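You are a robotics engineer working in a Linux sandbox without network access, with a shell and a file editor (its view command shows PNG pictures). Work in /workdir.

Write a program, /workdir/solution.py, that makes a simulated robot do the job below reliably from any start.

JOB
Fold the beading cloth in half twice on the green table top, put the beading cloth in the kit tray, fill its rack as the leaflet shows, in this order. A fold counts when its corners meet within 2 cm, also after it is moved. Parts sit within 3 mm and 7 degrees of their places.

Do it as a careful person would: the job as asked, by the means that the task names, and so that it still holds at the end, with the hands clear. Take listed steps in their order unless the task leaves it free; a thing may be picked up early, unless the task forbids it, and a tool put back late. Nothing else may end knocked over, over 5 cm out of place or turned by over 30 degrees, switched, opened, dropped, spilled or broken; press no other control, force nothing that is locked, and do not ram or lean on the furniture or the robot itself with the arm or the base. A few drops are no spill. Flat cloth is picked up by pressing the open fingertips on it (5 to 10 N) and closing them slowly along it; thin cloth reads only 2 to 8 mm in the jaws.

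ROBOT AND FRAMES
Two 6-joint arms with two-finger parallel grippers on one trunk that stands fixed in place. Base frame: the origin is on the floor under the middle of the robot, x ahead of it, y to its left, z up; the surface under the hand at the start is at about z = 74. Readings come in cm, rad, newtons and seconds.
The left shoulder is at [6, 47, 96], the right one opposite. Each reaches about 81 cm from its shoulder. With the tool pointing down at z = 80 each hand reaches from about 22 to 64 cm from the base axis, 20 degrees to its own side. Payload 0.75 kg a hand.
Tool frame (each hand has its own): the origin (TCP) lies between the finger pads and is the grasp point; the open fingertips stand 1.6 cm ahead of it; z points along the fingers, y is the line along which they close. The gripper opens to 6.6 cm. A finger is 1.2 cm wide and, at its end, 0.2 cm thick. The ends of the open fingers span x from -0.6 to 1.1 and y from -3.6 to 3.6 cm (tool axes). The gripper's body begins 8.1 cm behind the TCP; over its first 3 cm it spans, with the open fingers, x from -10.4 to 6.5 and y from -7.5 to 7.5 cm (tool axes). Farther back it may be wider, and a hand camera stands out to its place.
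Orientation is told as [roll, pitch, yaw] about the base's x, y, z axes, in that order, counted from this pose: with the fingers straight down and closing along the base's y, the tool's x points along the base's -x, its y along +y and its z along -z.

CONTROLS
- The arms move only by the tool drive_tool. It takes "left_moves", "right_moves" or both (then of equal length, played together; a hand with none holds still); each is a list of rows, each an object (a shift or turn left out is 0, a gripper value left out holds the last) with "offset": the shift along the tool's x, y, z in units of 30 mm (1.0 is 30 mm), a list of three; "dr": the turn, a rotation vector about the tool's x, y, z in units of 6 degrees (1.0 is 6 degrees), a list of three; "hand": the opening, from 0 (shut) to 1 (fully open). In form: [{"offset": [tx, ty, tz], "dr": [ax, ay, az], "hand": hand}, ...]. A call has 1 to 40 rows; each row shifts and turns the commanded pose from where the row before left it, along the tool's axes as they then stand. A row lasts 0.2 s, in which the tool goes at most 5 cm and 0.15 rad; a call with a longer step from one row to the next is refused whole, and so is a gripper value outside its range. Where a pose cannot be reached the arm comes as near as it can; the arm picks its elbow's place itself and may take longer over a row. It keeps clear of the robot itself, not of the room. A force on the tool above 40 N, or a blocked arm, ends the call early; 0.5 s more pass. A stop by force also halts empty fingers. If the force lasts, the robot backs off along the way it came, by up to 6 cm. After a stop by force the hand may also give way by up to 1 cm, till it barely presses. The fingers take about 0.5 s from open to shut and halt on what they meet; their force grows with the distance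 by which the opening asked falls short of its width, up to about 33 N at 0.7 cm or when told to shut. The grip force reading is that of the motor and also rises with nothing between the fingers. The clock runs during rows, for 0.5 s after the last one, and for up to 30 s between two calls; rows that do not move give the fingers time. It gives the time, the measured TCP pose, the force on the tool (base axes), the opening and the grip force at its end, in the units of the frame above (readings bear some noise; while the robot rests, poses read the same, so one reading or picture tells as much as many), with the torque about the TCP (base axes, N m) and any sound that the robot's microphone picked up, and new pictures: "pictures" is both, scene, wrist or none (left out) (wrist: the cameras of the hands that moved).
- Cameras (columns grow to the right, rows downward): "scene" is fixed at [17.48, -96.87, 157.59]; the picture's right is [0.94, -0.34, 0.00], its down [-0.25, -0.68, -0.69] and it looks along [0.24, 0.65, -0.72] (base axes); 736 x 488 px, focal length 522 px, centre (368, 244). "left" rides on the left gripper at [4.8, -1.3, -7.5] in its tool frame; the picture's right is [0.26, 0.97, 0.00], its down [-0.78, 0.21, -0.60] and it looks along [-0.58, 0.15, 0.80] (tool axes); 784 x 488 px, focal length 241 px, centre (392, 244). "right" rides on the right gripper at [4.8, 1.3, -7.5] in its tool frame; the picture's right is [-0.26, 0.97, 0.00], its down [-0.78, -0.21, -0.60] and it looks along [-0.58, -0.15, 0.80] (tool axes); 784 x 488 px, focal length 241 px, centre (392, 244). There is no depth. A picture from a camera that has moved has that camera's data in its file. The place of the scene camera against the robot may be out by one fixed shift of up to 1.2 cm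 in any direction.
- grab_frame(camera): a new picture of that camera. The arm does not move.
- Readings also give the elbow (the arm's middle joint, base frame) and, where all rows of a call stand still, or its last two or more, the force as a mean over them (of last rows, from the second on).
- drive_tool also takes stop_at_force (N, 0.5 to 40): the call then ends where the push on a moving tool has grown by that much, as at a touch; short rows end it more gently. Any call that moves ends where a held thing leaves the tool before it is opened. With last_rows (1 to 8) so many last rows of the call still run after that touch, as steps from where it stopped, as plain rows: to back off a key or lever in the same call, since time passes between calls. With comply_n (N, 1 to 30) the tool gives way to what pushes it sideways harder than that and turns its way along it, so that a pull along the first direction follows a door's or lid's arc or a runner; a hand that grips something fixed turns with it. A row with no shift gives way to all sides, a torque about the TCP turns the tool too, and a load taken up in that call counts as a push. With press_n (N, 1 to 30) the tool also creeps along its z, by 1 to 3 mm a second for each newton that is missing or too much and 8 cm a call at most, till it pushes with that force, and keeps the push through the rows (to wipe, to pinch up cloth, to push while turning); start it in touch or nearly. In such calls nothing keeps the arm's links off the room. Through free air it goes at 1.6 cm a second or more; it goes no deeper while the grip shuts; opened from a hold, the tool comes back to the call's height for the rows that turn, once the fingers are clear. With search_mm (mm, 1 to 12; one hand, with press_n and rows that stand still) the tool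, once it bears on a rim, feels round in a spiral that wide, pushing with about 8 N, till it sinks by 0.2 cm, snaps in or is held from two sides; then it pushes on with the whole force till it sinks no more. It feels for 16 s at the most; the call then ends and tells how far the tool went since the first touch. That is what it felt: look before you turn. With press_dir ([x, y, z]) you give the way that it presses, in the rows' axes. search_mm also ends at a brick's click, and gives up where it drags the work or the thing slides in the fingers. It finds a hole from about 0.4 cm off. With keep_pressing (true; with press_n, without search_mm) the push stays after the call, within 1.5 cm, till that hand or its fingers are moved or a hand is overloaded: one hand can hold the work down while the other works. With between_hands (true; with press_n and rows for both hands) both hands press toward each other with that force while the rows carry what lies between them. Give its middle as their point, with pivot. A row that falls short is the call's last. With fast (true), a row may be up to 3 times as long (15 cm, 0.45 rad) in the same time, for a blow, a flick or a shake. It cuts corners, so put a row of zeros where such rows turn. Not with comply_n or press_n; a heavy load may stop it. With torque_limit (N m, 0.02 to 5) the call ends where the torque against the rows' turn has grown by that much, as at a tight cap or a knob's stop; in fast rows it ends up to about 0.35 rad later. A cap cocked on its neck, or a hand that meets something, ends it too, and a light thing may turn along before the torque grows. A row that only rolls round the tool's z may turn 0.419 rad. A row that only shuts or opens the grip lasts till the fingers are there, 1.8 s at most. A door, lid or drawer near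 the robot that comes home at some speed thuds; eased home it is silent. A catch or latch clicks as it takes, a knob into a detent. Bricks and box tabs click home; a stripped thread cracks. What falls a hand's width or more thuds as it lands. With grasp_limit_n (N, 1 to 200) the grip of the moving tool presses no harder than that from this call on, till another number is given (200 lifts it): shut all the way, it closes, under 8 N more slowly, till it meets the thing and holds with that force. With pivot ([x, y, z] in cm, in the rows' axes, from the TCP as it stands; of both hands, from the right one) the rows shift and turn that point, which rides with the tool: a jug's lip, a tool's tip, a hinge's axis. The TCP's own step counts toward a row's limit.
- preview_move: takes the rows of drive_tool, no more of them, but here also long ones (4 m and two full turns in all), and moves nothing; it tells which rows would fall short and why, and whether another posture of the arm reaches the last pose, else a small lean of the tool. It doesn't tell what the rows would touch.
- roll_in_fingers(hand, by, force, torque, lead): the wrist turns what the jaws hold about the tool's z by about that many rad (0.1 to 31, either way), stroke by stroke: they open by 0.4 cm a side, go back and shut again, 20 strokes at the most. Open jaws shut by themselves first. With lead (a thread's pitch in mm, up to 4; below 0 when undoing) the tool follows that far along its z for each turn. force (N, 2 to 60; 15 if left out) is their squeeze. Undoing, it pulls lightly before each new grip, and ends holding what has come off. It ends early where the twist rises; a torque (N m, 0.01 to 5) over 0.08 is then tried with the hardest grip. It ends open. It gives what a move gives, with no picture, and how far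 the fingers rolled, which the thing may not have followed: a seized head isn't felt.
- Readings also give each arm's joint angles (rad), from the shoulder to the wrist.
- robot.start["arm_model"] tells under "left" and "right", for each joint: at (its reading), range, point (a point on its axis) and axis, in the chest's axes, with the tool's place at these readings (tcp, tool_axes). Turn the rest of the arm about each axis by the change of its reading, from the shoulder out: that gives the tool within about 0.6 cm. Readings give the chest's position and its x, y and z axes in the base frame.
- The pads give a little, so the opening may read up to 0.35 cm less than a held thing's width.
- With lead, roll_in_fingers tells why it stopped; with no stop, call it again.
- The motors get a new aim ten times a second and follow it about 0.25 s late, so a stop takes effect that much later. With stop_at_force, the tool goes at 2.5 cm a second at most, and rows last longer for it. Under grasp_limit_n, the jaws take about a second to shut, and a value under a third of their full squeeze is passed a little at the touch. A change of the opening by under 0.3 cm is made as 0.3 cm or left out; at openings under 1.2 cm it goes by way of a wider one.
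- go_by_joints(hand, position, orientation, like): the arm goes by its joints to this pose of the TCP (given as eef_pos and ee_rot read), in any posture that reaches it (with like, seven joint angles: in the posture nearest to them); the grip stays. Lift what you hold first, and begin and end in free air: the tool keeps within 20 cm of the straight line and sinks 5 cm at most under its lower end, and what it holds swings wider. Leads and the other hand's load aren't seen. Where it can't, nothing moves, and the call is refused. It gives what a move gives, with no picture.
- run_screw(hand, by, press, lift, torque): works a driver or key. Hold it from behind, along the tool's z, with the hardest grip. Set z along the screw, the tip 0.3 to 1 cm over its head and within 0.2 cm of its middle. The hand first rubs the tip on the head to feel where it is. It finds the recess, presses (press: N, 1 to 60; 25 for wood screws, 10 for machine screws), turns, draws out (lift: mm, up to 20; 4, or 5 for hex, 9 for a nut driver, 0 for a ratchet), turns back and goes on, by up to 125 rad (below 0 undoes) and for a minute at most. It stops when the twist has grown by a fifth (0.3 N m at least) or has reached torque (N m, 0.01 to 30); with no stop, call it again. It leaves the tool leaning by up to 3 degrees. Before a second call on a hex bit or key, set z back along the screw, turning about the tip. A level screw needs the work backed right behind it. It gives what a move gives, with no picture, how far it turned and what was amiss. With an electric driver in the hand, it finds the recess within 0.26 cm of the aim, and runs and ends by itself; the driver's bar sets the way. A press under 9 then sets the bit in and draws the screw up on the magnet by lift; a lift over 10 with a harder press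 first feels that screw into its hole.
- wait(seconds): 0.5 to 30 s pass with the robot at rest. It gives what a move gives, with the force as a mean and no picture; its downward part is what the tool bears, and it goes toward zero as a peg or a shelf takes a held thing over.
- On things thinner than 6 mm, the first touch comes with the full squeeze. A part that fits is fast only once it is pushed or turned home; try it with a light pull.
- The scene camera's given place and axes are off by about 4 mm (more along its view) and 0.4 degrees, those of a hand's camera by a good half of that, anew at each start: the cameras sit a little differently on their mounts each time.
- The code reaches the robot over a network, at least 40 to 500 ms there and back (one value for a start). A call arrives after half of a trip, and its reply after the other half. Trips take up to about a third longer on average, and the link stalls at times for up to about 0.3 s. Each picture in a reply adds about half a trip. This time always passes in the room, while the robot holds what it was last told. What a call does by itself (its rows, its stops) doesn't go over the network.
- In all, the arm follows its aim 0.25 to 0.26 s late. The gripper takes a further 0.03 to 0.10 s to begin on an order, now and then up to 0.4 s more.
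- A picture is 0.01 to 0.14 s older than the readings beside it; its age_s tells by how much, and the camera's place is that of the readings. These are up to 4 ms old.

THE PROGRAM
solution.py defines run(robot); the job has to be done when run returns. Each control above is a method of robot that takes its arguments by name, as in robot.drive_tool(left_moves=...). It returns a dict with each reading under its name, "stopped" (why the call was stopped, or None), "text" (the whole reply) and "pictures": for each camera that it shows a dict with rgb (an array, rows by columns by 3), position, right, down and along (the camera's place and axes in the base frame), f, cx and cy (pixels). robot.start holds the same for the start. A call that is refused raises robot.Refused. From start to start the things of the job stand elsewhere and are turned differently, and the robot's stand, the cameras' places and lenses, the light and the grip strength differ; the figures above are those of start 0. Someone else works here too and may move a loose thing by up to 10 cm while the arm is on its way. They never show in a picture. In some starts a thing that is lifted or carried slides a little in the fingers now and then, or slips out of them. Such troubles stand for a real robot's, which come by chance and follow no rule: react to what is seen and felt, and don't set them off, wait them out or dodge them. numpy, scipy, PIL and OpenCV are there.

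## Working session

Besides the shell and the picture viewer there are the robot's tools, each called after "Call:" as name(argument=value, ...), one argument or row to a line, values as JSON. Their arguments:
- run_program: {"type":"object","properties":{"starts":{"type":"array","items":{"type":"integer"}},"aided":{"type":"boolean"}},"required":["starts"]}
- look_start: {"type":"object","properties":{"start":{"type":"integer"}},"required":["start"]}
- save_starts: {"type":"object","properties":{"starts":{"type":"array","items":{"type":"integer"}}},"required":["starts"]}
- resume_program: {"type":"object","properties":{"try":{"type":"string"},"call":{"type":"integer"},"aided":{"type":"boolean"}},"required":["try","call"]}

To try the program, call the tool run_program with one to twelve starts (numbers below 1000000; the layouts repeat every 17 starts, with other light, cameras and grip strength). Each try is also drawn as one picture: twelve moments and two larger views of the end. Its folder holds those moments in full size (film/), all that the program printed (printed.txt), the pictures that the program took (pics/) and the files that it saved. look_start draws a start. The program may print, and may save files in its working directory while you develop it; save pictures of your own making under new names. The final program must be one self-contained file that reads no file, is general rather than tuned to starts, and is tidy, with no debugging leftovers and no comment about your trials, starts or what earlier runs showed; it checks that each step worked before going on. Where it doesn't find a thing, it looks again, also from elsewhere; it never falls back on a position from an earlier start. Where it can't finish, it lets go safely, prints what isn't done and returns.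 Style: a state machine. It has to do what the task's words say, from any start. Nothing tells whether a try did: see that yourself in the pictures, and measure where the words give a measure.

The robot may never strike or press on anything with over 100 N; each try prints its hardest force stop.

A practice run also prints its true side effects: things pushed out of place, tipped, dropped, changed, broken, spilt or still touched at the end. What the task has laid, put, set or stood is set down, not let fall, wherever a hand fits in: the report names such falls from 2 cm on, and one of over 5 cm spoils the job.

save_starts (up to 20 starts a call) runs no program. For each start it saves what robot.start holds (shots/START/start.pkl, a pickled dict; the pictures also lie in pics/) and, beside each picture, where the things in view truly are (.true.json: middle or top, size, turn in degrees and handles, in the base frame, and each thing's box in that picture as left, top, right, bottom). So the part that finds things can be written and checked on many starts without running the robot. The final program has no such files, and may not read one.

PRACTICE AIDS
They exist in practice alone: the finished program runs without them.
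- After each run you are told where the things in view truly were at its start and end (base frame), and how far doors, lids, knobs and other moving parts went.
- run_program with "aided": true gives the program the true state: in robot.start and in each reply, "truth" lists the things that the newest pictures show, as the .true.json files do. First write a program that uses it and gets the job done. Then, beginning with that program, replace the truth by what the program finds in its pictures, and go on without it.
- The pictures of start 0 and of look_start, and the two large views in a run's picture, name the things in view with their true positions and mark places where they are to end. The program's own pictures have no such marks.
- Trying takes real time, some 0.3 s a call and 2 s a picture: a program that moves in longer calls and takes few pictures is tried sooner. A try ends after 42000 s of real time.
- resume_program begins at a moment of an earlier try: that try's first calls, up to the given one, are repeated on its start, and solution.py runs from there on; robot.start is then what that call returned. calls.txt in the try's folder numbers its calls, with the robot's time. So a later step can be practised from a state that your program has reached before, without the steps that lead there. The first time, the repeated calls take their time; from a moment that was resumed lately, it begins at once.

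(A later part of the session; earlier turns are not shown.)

View /workdir/runs/031_start115/film.png

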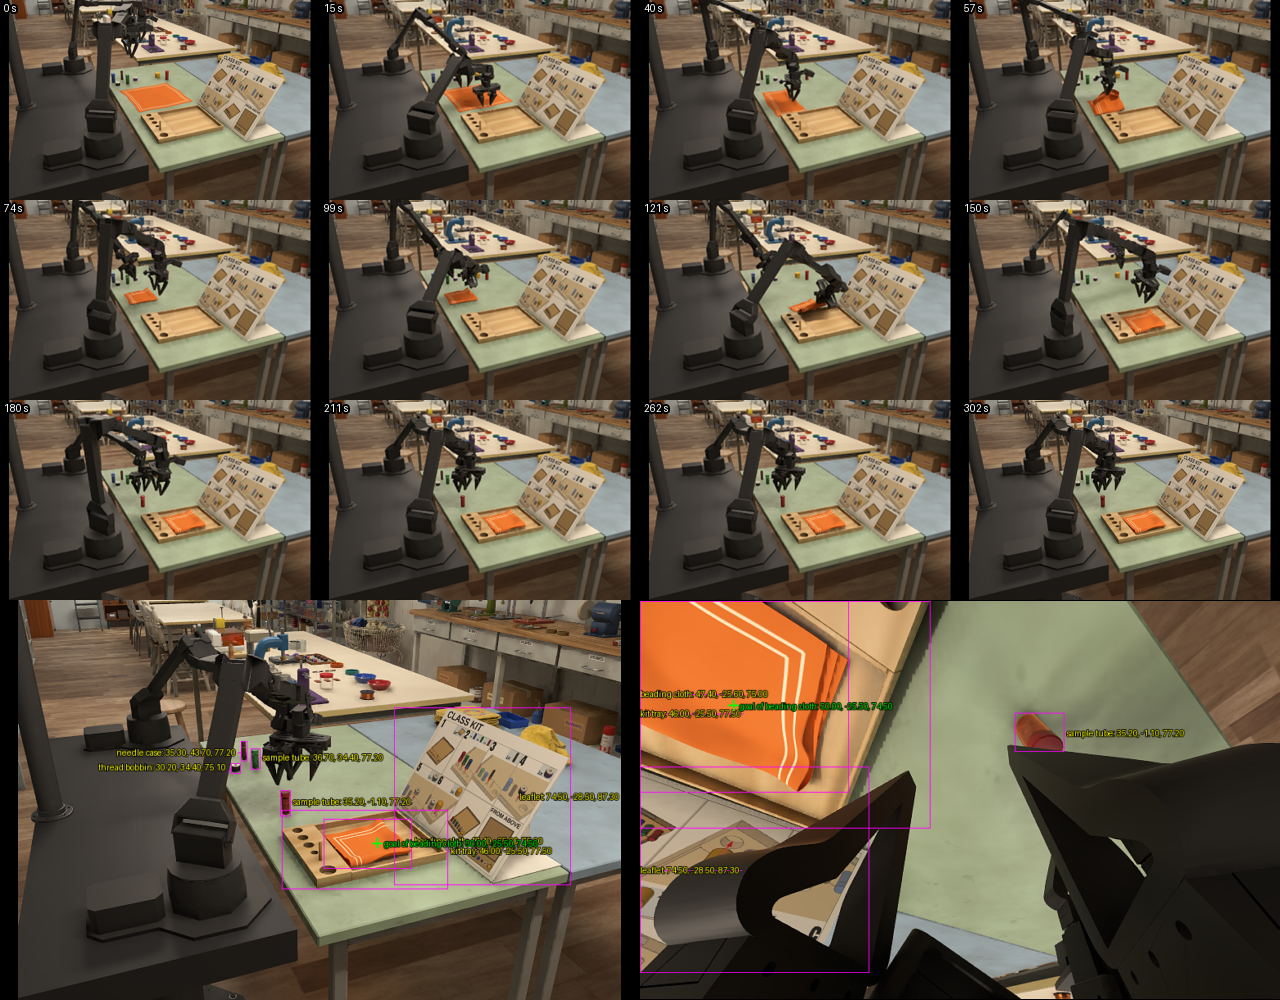

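```bash
cd /workdir && wc -l src/*.py
```

```text
  207 src/a_base.py
  156 src/b_view.py
  237 src/c_world.py
  165 src/d_rig.py
   74 src/e_cloth.py
  228 src/f_parts.py
  252 src/g_fold.py
  244 src/h_handle.py
  194 src/i_job.py
 1757 total
```

```bash
cd /workdir && cat src/a_base.py src/b_view.py
```

```text
"""Fold the beading cloth twice, lay it in the kit tray and fill the tray's rack.

The arms' readings are several degrees off, so each hand calibrates itself on
the edges of the table and the tray, and every grasp and insertion is guided
by the hand's own camera.  Lengths are in cm and in the base frame.
"""
from collections import Counter
from enum import Enum, auto
from functools import cached_property

import cv2
import numpy as np
from scipy.spatial.transform import Rotation
import pickle, time  #DBG
T0 = time.time()  #DBG
np.set_printoptions(precision=2, suppress=True, linewidth=170)  #DBG
def dbg(*a):  #DBG
    with open("log.txt", "a") as f:  #DBG
        print(*a, file=f)  #DBG

# ---------------------------------------------------------------- the robot

SIDES = ("left", "right")
SIGN = {"left": 1.0, "right": -1.0}
AHEAD, LEFT, UP = np.eye(3)
POINTING_DOWN = np.diag([-1.0, 1.0, -1.0])
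UPPER_ARM, FOREARM, HAND = 30.58, 30.0, 19.97
JAW = 6.6  # widest opening
TIP = 1.65  # fingertips ahead of the TCP
PAD = np.array([0.25, 0.0, 0.8])  # the middle between the pads
PARKED = {side: (np.array([31.0, 29.0 * SIGN[side], 96.0]), POINTING_DOWN) for side in SIDES}

# The right hand's camera in its tool frame; the left one is its mirror image.
CAMERA_AT = np.array([4.76, 1.27, -7.52])
CAMERA_AXES = np.array([[-0.2555, 0.9668, 0.0], [-0.7756, -0.205, -0.597], [-0.5772, -0.1525, 0.8022]]).T

# The +y finger of a shut hand: its straight edges, and two hulls that cover it.
FINGER_EDGES = np.array([[[0.764, 0.063, 1.730], [1.310, 1.359, -1.068]],
                         [[-0.189, 0.012, 1.559], [-2.084, 0.532, -3.722]]])
FINGER_HULLS = (np.array([[0.76, 0.06, 1.75], [-0.19, 0.0, 1.58], [1.9, 2.5, -3.9], [-2.55, 0.6, -5.7],
                          [-2.0, 0.9, -6.0], [1.9, 0.6, -4.5], [-1.9, 2.4, -3.9]]),
                np.array([[2.3, 2.9, -4.2], [2.4, 1.9, -4.25], [2.95, 2.2, -5.07], [2.86, 2.5, -5.3],
                          [2.6, 2.65, -5.7], [2.1, 2.65, -7.0], [-2.0, 0.9, -6.0], [-2.0, 0.9, -9.0],
                          [-2.0, 2.9, -4.2]]))

# The undersides of the gripper's rail, camera and housing.
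BODY_HULLS = tuple(np.array([[x, y, z] for x in xs for y in (-half, half)])
                   for xs, half, z in (((-3.5, 3.5), 7.5, -8.0), ((3.5, 6.5), 3.5, -7.0), ((-10.4, -3.5), 2.5, -10.0)))

# --------------------------------------------------------------- the things

TABLE_Z = 74.0
TABLE_HALF = np.array([30.0, 60.0])

# The tray's frame starts at the middle of the rack's outer edge, x into the tray.
TRAY_LENGTH, TRAY_HALF, RACK_DEPTH = 32.0, 12.0, 8.0
RACK_Z, RIM_Z, TRAY_FLOOR_Z = TABLE_Z + 2.5, TABLE_Z + 2.1, TABLE_Z + 0.5
WELL, WELL_HALF = np.array([20.0, 0.0]), 11.3  # where the cloth goes
RACK_X, PIN_Y, PIN_Z = 3.53, -5.23, RACK_Z + 4.6
HOLES = {"red tube": (9.91, 1.25), "green tube": (6.02, 1.25), "blue tube": (2.135, 1.25),
         "needle case": (-1.555, 0.84), "wax": (-9.49, 1.79)}  # y and radius

# Each part's place (y, height of its foot, height of the way in), in the order of the leaflet's steps.
SEATS = {**{name: (HOLES[name][0], RACK_Z - 1.85, RACK_Z) for name in list(HOLES)[:4]},
         "purple bobbin": (PIN_Y, RACK_Z - 0.1, PIN_Z), "black bobbin": (PIN_Y, RACK_Z + 2.1, PIN_Z),
         "wax": (HOLES["wax"][0], RACK_Z - 1.85, RACK_Z)}

# Each part's height and its sections (from, to, radius, look).
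SHAPES = {**{f"{colour} tube": (6.4, ((0.23, 5.23, 1.1, f"{colour} beads"), (5.23, 6.3, 1.22, colour)))
             for colour in ("red", "green", "blue")},
          "needle case": (6.5, ((0.28, 6.3, 0.775, "brown"),)),
          **{f"{colour} bobbin": (2.2, ((0.26, 1.8, 1.37, colour), (1.8, 2.18, 1.35, "white")))
             for colour in ("purple", "black")},
          "wax": (3.4, ((0.15, 3.23, 1.73, "yellow"),)),
          "pin": (4.6, ((0.0, 4.6, 0.35, "brown"),))}

CLOTH_SIDE = 32.3


class Trouble(Exception):
    """A step did not work out and the job cannot go on."""


class Interrupted(Exception):
    """A move was cut short, or a held thing has left the fingers: time to look again."""


# ----------------------------------------------------------------- geometry

def norm(v):
    return np.linalg.norm(v, axis=-1)


def unit(v):
    v = np.asarray(v, float)
    return v / np.maximum(norm(v), 1e-9)[..., None]


def turn(vector):
    return Rotation.from_rotvec(vector).as_matrix()


def turn_between(a, b):
    """Rotation vector, in the outer frame, that takes orientation a to b."""
    return Rotation.from_matrix(b @ a.T).as_rotvec()


def turn_onto(a, b):
    """The least rotation that takes direction a to b."""
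    return turn(unit(np.cross(a, b)) * np.arccos(np.clip(a @ b, -1, 1)))


def heading(v):
    return float(np.arctan2(v[1], v[0]))


def toward(angle):
    return np.array([np.cos(angle), np.sin(angle), 0.0])


def wrap(angle, period=2 * np.pi):
    return (angle + period / 2) % period - period / 2


def at_height(p, z):
    return np.array([p[0], p[1], z], float)


def attitude(yaw, lean=0.0, lean_to=0.0):
    """Tool axes with this yaw, the fingers leaning from straight down toward heading lean_to."""
    return turn(np.cross(toward(lean_to), UP) * lean) @ turn(UP * yaw) @ POINTING_DOWN


def circle(centre, radius, axis=UP, count=24):
    """Points and tangents of a circle that runs anticlockwise about its axis."""
    u = unit(np.cross([0.31, 0.95, 0.02], axis))
    v = np.cross(axis, u)
    a = np.linspace(0, 2 * np.pi, count, endpoint=False)[:, None]
    return centre + radius * (np.cos(a) * u + np.sin(a) * v), np.cos(a) * v - np.sin(a) * u


def segment(a, b, count):
    """Points and tangents along a straight edge."""
    a, b = np.asarray(a, float), np.asarray(b, float)
    t = (np.arange(count)[:, None] + 0.5) / count
    return a + t * (b - a), np.tile(unit(b - a), (count, 1))


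def from_frame(frame, points):
    """Points given in a frame (x, y, yaw) on the table, as seen in the base frame."""
    return np.asarray(points, float) @ turn(UP * frame[2]).T + [frame[0], frame[1], 0.0]


def into_frame(frame, points):
    return (np.asarray(points, float) - [frame[0], frame[1], 0.0]) @ turn(UP * frame[2])


def shoulder(side):
    return np.array([6.0, 47.0 * SIGN[side], 96.0])


def stretch(side, p, R):
    """Distance from shoulder to wrist that this tool pose needs."""
    return float(norm(p - R[:, 2] * HAND - shoulder(side)))


def reaching(side, tip, R, axis, most=57.5):
    """A pose with the fingertips at tip, leaning about axis just enough to be in reach."""
    for angle in np.radians(np.arange(0, 61, 2)):
        poses = [(tip - Q[:, 2] * TIP, Q) for Q in (turn(axis * s * angle) @ R for s in (1, -1))]
        best = min(poses, key=lambda pose: stretch(side, *pose))
        if stretch(side, *best) < most:
            break
    return best


def arm_joints(side, p, R):
    """Axes and places of the six joints for a tool pose."""
    base, wrist = shoulder(side), p - R[:, 2] * HAND
    across = unit(np.cross(UP, wrist - base))
    span = min(stretch(side, p, R), UPPER_ARM + FOREARM - 0.01)
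    rise = np.arccos((UPPER_ARM ** 2 + span ** 2 - FOREARM ** 2) / (2 * UPPER_ARM * span))
    elbow = base + UPPER_ARM * turn(-across * rise) @ unit(wrist - base)
    forearm = unit(wrist - elbow)
    axes = [UP, across, across, forearm, unit(np.cross(forearm, R[:, 2])), R[:, 2]]
    return np.array(axes), np.array([base, base, elbow, wrist, wrist, wrist])


def project(points, centre, axes, lens):
    q = (np.asarray(points, float) - centre) @ axes
    return q[..., :2] / np.maximum(q[..., 2:], 0.3) * lens[0] + lens[1:]


def robust_fit(misfit, x, mean, precision, scale, rounds=4):
    """Gauss-Newton on misfit(x) with Cauchy weights and a Gaussian prior.

    Returns x and the information that the misfits alone hold about it.
    """
    information = np.zeros_like(precision)
    for _ in range(rounds):
        e = misfit(x)
        J = np.array([misfit(x + d) - e for d in np.eye(len(x)) * 1e-5]).T / 1e-5
        w = 1.0 / (scale ** 2 + e ** 2)
        information = J.T @ (J * w[:, None])
        x = x - np.linalg.solve(information + precision, J.T @ (e * w) + precision @ (x - mean))
    return x, information


# ----------------------------------------------------------------- pictures

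def sample(image, uv):
    """Bilinear samples of an image at an array of pixel positions."""
    uv = np.asarray(uv, np.float32)
    flat = uv.reshape(uv.shape[0], -1, 2)
    out = cv2.remap(image, flat[..., 0], flat[..., 1], cv2.INTER_LINEAR, borderMode=cv2.BORDER_REPLICATE)
    return out.reshape(uv.shape[:-1] + image.shape[2:])


def scan(image, uv, normal, reach):
    """Find the steepest rise of an image along each normal, within reach pixels.

    For a colour image it is the steepest change.  Returns offsets and strengths.
    """
    reach = np.broadcast_to(reach, len(uv))[:, None]
    far = np.ceil(reach.max()) + 1.5
    s = np.arange(-far, far + 0.1, 0.5)
    along = normal[:, None, ::-1] * [-1, 1]
    line = uv[:, None] + normal[:, None] * s[None, :, None]
    profile = sum(sample(image, line + k * along) for k in (-1, 0, 1)) / 3
    rise, s = profile[:, 4:] - profile[:, :-4], s[2:-2]
    if rise.ndim == 3:
        rise = norm(rise)
    best = np.argmax(rise * (1 - 0.4 * (s / reach) ** 2) * (abs(s) <= reach), axis=1).clip(1, len(s) - 2)
    a, b, c = (rise[np.arange(len(uv)), best + k] for k in (-1, 0, 1))
    shift = np.clip(0.5 * (a - c) / np.minimum(a - 2 * b + c, -1e-6), -1, 1)
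    return s[best] + 0.5 * shift, b * ((b >= a) & (b >= c))


class View:
    """A picture with its camera's pose and its colours measured against the table's green."""

    def __init__(self, picture, green=(-0.085, -0.2)):
        self.lens = np.array([picture["f"], picture["cx"] - 0.5, picture["cy"] - 0.5])
        self.centre = np.array(picture["position"], float)
        self.axes = np.array([picture["right"], picture["down"], picture["along"]], float).T
        self.rgb = cv2.GaussianBlur(picture["rgb"].astype(np.float32), (0, 0), 0.7)
        log = np.log(self.rgb + 10)
        red, blue = log[..., 0] - log[..., 1], log[..., 2] - log[..., 1]
        for width in (0.1, 0.05):
            table = (abs(red - green[0]) < 0.7 * width) & (abs(blue - green[1]) < width) & (self.rgb[..., 1] > 70)
            if table.sum() > 3000:
                green = (float(np.median(red[table])), float(np.median(blue[table])))
        self.green = green
        self.level = float(np.median(self.rgb[..., 1][table])) if table.sum() > 3000 else 170.0
        self.red, self.blue, self.light = red - green[0], blue - green[1], log.mean(axis=2)
        self.tint = np.minimum(np.hypot(self.red, 0.7 * self.blue), 0.2)
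        self.blind = np.zeros(red.shape, np.uint8)
        self.slid = False  # whether the held part shows elsewhere than before
        self.rack_fit, self.tray_share = 0, 0.0  # how many hole edges, and what share of the tray's, were found

    def pixel(self, points):
        return project(points, self.centre, self.axes, self.lens)

    def on_plane(self, uv, z):
        """Where the rays of these pixels meet the level plane at height z."""
        uv = np.asarray(uv, float)
        ray = np.concatenate([(uv - self.lens[1:]) / self.lens[0], np.ones(uv.shape[:-1] + (1,))], -1) @ self.axes.T
        return self.centre + ray * (z - self.centre[2]) / np.minimum(ray[..., 2:], -1e-3)

    def open_at(self, uv):
        """Which pixels lie in the picture and clear of the fingers."""
        u, v = np.round(uv[..., 0]).astype(int), np.round(uv[..., 1]).astype(int)
        rows, columns = self.blind.shape
        inside = (u > 2) & (u < columns - 3) & (v > 2) & (v < rows - 3)
        return inside & (self.blind[v.clip(0, rows - 1), u.clip(0, columns - 1)] == 0)

    def sees(self, points):
        return self.open_at(self.pixel(points)) & ((points - self.centre) @ self.axes[:, 2] > 1.5)

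    def edge_normals(self, points, tangents):
        """Pixels of edge points and the normals to their left in the picture."""
        uv = self.pixel(points)
        along = unit(self.pixel(points + 0.01 * tangents) - uv)
        return uv, along[:, ::-1] * [1, -1]

    def from_above(self, image, grid):
        """An image resampled at a grid of points, and where the grid is in sight."""
        return sample(image.astype(np.float32), self.pixel(grid)), self.sees(grid)

    def is_table(self):
        return (self.tint < 0.075) & (self.rgb[..., 1] > 0.25 * self.level)

    def is_cloth(self):
        return (self.red > 0.36) & (self.blue < -0.2) & (self.red - self.blue > 0.75) & (self.red + self.blue < 0.55)

    def is_wood(self):
        return (self.red > 0.085) & (self.red < 0.4) & (self.blue < 0.08) & (self.rgb[..., 1] > 0.4 * self.level)

    @cached_property
    def looks(self):
        """For each look that a part can have: 1 where a pixel has it, down to -1 where it has not."""
        r, b = self.red, self.blue
        bright = np.log((self.rgb.max(axis=2) + 10) / (self.level + 10))
        shade = self.is_table() & (bright < -0.2)
        tests = {  # the plain colour, then what a glint or the glass makes of it
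            "red": ((r > 0.62) & (b > -0.12), (r > 0.28) & (b > 0.05) & (b < 0.3)),
            "green": ((r < -0.25) & (b < -0.12) & (bright > -0.8), (r < -0.09) & (b < -0.02)),
            "blue": ((b > 0.38) & (r < 0.05) & (bright > -0.8), (b > 0.3) & (r < 0.05)),
            "purple": ((r > 0.18) & (b > 0.3), False),
            "yellow": ((b < -0.3) & (r > 0.08) & (r < 0.42), (b < -0.17) & (r > 0.08) & (r < 0.42) & (bright > 0)),
            "white": ((r > 0.05) & (r < 0.2) & (b > 0.02) & (b < 0.25) & (bright > -0.7), False),
            "black": ((bright < -1.0) & (abs(r) < 0.2) & (abs(b) < 0.22), False),
            "brown": ((r > 0.08) & (r < 0.6) & (b > -0.4) & (b < 0.17) & (bright < -0.3),
                      (r > 0.12) & (r < 0.6) & (abs(b) < 0.17) & (bright < 0.05)),
            "red beads": ((r > 0.06) & (abs(b) < 0.25), False),
            "green beads": ((r < -0.05) & (b < -0.03), False),
            "blue beads": ((b > 0.05) & (r < 0.06), False)}
        looks = {}
        for look, (plain, faint) in tests.items():
            mirrors = shade & (look == "brown" or look.endswith("beads"))
            looks[look] = np.select([plain, faint & ~plain, mirrors], [1.0, 0.5, -0.15], -1.0).astype(np.float32)
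        return looks


def level_grid(low, high, cell, z):
    """Points of a level grid, rows along x and columns along y."""
    x, y = np.meshgrid(np.arange(low[0], high[0], cell), np.arange(low[1], high[1], cell), indexing="ij")
    return np.stack([x, y, np.full(x.shape, z)], axis=-1)


def place_finger(points, opening, sign):
    return (points + [0.0, opening / 2, 0.0]) * [1.0, sign, 1.0]


def mounted_camera(side, error):
    """A hand camera's place and axes in the tool frame, given the error of its mount."""
    mirror = np.array([1.0, -SIGN[side], 1.0])
    axes = mirror[:, None] * CAMERA_AXES * [mirror[1], 1.0, 1.0]
    return CAMERA_AT * mirror + error[:3], turn(error[3:]) @ Rotation.from_matrix(axes).as_matrix()


def fit_mount(side, shots):
    """The error of a camera's mount, from the finger edges in (view, opening) pairs."""
    error = np.zeros(6)
    precision = np.diag(np.array([0.2, 0.2, 0.2, 0.003, 0.003, 0.003]) ** -2.0)
    for reach in (14, 9, 5, 3, 2):
        found = []
        for view, opening in shots:
            view.centre, view.axes = mounted_camera(side, error)
            for sign in (1, -1):
                edges = place_finger(FINGER_EDGES, opening, sign)
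                for a, b in (*edges, edges[:, 0]):
                    points, tangents = segment(a, b, int(3 + 4 * norm(b - a)))
                    uv, normal = view.edge_normals(points, tangents)
                    normal *= np.sign(normal[0] @ (uv[0] - view.pixel(edges.mean(axis=(0, 1)))))
                    offset, strength = scan(np.log(view.rgb.mean(axis=2) + 40), uv, normal, reach)
                    found.append(np.hstack([points, uv + normal * offset[:, None], normal])[strength > 0.15])
        points, uv, normal = np.split(np.vstack(found), [3, 5], axis=1)
        error, _ = robust_fit(
            lambda e: ((project(points, *mounted_camera(side, e), shots[0][0].lens) - uv) * normal).sum(axis=1),
            error, np.zeros(6), precision, reach / 4)
    return error
```

```bash
cd /workdir && cat src/d_rig.py
```

```text
# ------------------------------------------------------------------- motion

class Rig:
    """Both arms, moved in true poses, and their calibrated cameras."""

    def __init__(self, robot):
        self.robot, self.reply, self.world = robot, robot.start, World()
        self.green = {side: (-0.085, -0.2) for side in SIDES}
        self.aim = {side: self.reading(side) for side in SIDES}  # the commanded poses, as read
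        self.held = dict.fromkeys(SIDES)  # the part in each hand, in the tool frame
        self.calls = 0  #DBG
        self.truth = robot.start.get("truth")  #DBG

    def reading(self, side):
        R = Rotation.from_euler("xyz", self.reply[side + "_ee_rot"]).as_matrix() @ POINTING_DOWN
        return np.array(self.reply[side + "_eef_pos"]), R

    def pose(self, side):
        return self.world.true_pose(side, *self.reading(side))

    def tip(self, side):
        p, R = self.pose(side)
        return p + R[:, 2] * TIP

    def opening(self, side):
        return self.reply[side + "_opening"]

    def row_axes(self, side, direction):
        """A true direction in the axes of the hand's rows."""
        p, R = self.pose(side)
        (a, Q), (b, _) = (self.world.read_pose(side, q, R) for q in (p, p + direction))
        return Q.T @ (b - a)

    def catch_up(self, *sides):
        """Count further moves from where the hands have got to, so that their sag is made up for."""
        for side in sides:
            self.aim[side] = self.reading(side)

    def drive(self, rows, **options):
        """Play each side's rows; returns why the arms stopped early, or None."""
        count = max(len(r) for r in rows.values())
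        for first in range(0, count, 40):
            chunk = {side: (r + [{}] * (count - len(r)))[first:first + 40] for side, r in rows.items()}
            extras = {key: value for key, value in options.items() if key != "pictures" or first + 40 >= count}
            self.reply = self.robot.drive_tool(**{side + "_moves": r for side, r in chunk.items()}, **extras)
            for side, played in chunk.items():
                p, R = self.aim[side]
                for row in played:
                    p, R = p + R @ row.get("offset", (0, 0, 0)) * 3, R @ turn(np.radians(row.get("dr", (0, 0, 0))) * 6)
                lost = self.reply["stopped"] or "press_n" in options or norm(p - self.reading(side)[0]) > 2.5
                self.aim[side] = self.reading(side) if lost else (p, R)
            self.calls += 1  #DBG
            self.truth = self.reply.get("truth") or self.truth  #DBG
            dbg(f"  [{self.calls}] t{self.reply['t']} w{time.time() - T0:.0f} n{count}", *[f"{s[0]} {self.pose(s)[0]} {np.degrees(self.pose(s)[1][2, 1]):.2f} F{self.reply[s + '_wrist_force'][2]} T{(self.pose(s)[1].T @ self.reply[s + '_torque'])[0]:.2f} o{self.opening(s)} g{self.reply[s + '_gripper_force']}" for s in rows], *options.keys(), self.reply["stopped"] or "")  #DBG
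            for side, part in self.held.items():
                if part and self.opening(side) < part.radius:
                    self.held[side] = None
                    raise Interrupted(f"the {part.name} has slipped out")
            if self.reply["stopped"]:
                break
        return self.reply["stopped"]

    def rows(self, ways, step=3.5, jaw=None):
        """Rows that take the hands together through their lists of true poses.

        A pose may have the jaws' opening as a third item; jaw sets it at once.
        """
        rows = {side: [] for side in ways}
        now = {side: self.aim[side] for side in ways}
        width = {side: self.opening(side) for side in ways}
        for stage in zip(*ways.values()):
            goals = {side: self.world.read_pose(side, *pose[:2]) for side, pose in zip(ways, stage)}
            legs = {side: (p - now[side][0], now[side][1].T @ turn_between(now[side][1], R)) for side, (p, R) in goals.items()}
            count = int(max(np.ceil(max(norm(d) / step, norm(w) / min(0.14, 0.05 * step), 1)) for d, w in legs.values()))
            for (side, (d, w)), pose in zip(legs.items(), stage):
                for i in range(count):
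                    R = now[side][1] @ turn(w * i / count)
                    row = {"offset": (R.T @ d / count / 3).tolist(), "dr": (np.degrees(w) / count / 6).tolist()}
                    if len(pose) > 2:
                        row["hand"] = float(np.clip(np.interp(i + 1, [0, count], [width[side], pose[2]]) / JAW, 0, 1))
                    elif jaw is not None:
                        row["hand"] = float(np.clip(jaw / JAW, 0, 1))
                    rows[side].append(row)
                width[side] = pose[2] if len(pose) > 2 else width[side]
            now = goals
        return rows

    def move(self, ways, step=3.5, jaw=None, rest=0, **options):
        stopped = self.drive({side: r + [{}] * rest for side, r in self.rows(ways, step, jaw).items()}, **options)
        if stopped:
            raise Interrupted(stopped)

    def jaws(self, side, width, **options):
        return self.drive({side: [{"hand": float(np.clip(width / JAW, 0, 1))}] * 2}, **options)

    def press(self, rows, force, **options):
        """Play each side's rows, or so many still ones, while the hands press straight down."""
        down = np.mean([self.row_axes(side, -UP) for side in rows], axis=0)
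        rows = {side: [{}] * r if isinstance(r, int) else r for side, r in rows.items()}
        return self.drive(rows, press_n=force, press_dir=unit(down).tolist(), **options)

    @staticmethod
    def backed_off(side, p, R, rise):
        """A pose a little above this one, from which every joint comes down the same way."""
        axes, places = arm_joints(side, p, R)
        J = np.vstack([np.cross(axes, p - places).T, axes.T])
        back = np.linalg.lstsq(J, np.r_[UP * rise, 0, 0, 0], rcond=1e-3)[0]
        back[[1, 2, 4]] = np.where(back[[1, 2, 4]] < 0, -1, 1) * np.maximum(abs(back[[1, 2, 4]]), 0.018)
        back[[0, 3, 5]] = 0.014, -0.025, 0.03
        d, w = np.split(J @ back, 2)
        return p + d, turn(w) @ R

    def settle(self, goals, within=0.15, tries=4, rise=1.0, **options):
        """Bring the hands exactly to their true poses; returns whether they are there.

        Each try comes down the same way, so friction holds the joints back
        alike and even a very small correction is followed.
        """
        for _ in range(tries):
            backs = {side: self.backed_off(side, p, R, rise) for side, (p, R) in goals.items()}
            ways = {side: [backs[side], backs[side], goal, goal, goal] for side, goal in goals.items()}
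            self.move(ways, step=2.5, **options)
            self.catch_up(*goals)
            dbg("     settle", {s[0]: (p - self.pose(s)[0], np.degrees(turn_between(self.pose(s)[1], R))) for s, (p, R) in goals.items()})  #DBG
            goals = {side: (p, R) for side, (p, R) in goals.items()
                     if max(norm(p - self.pose(side)[0]), 20 * norm(turn_between(self.pose(side)[1], R))) > within}
            if not goals:
                return True
        return False

    def view(self, side, refit=True):
        """The hand's picture in the last reply, with the held part and the hand's pose fitted to it."""
        if side not in self.reply["pictures"]:
            raise Interrupted("no picture came")
        view = View(self.reply["pictures"][side], self.green[side])
        self.green[side] = view.green
        view.centre, view.axes = self.world.mount[side]
        for sign in (1, -1):
            for hull in FINGER_HULLS:
                outline = np.round(view.pixel(place_finger(hull, self.opening(side), sign))).astype(np.int32)
                cv2.fillConvexPoly(view.blind, cv2.convexHull(outline), 1)
        view.blind = cv2.dilate(view.blind, np.ones((5, 5), np.uint8))
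        fingers = np.packbits(view.blind)  #DBG
        if self.held[side]:
            view.slid = has_slid(self.held[side], view, 0.85 if refit else 0.6)
            if view.slid and refit:
                self.held[side] = in_the_jaws(self.held[side], view)
            self.held[side].cover(view, 0.08)
        view.tool = self.pose(side)
        view.centre, view.axes = self.world.camera(side, *view.tool)
        if self.world.table_found:
            blind = view.blind.copy()
            for part in self.world.on_rack():
                part.cover(view, 0.25)
            self.world.locate(side, view, *self.reading(side))
            view.blind = blind
            dbg("     view", side, getattr(view, "fit", [0] * 3)[:3], view.rack_fit, "%.2f" % view.tray_share, view.surprise[:3], np.degrees(view.surprise[3:6]), view.surprise[9:])  #DBG
        pickle.dump(dict(side=side, pic=self.reply["pictures"][side], centre=view.centre, axes=view.axes, tool=view.tool, blind=fingers, opening=self.opening(side), reading=self.reading(side), truth=self.truth, world=self.world.__dict__, held=self.held[side] and self.held[side].__dict__, fit=getattr(view, "fit", None)), open(f"v{self.calls:03d}_{side}.pkl", "wb"))  #DBG
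        return view

    def look(self, ways, **options):
        """Move, come to rest and return each moved hand's view."""
        self.move(ways, pictures="wrist", **{"rest": 2, **options})
        return {side: self.view(side) for side in ways}
```

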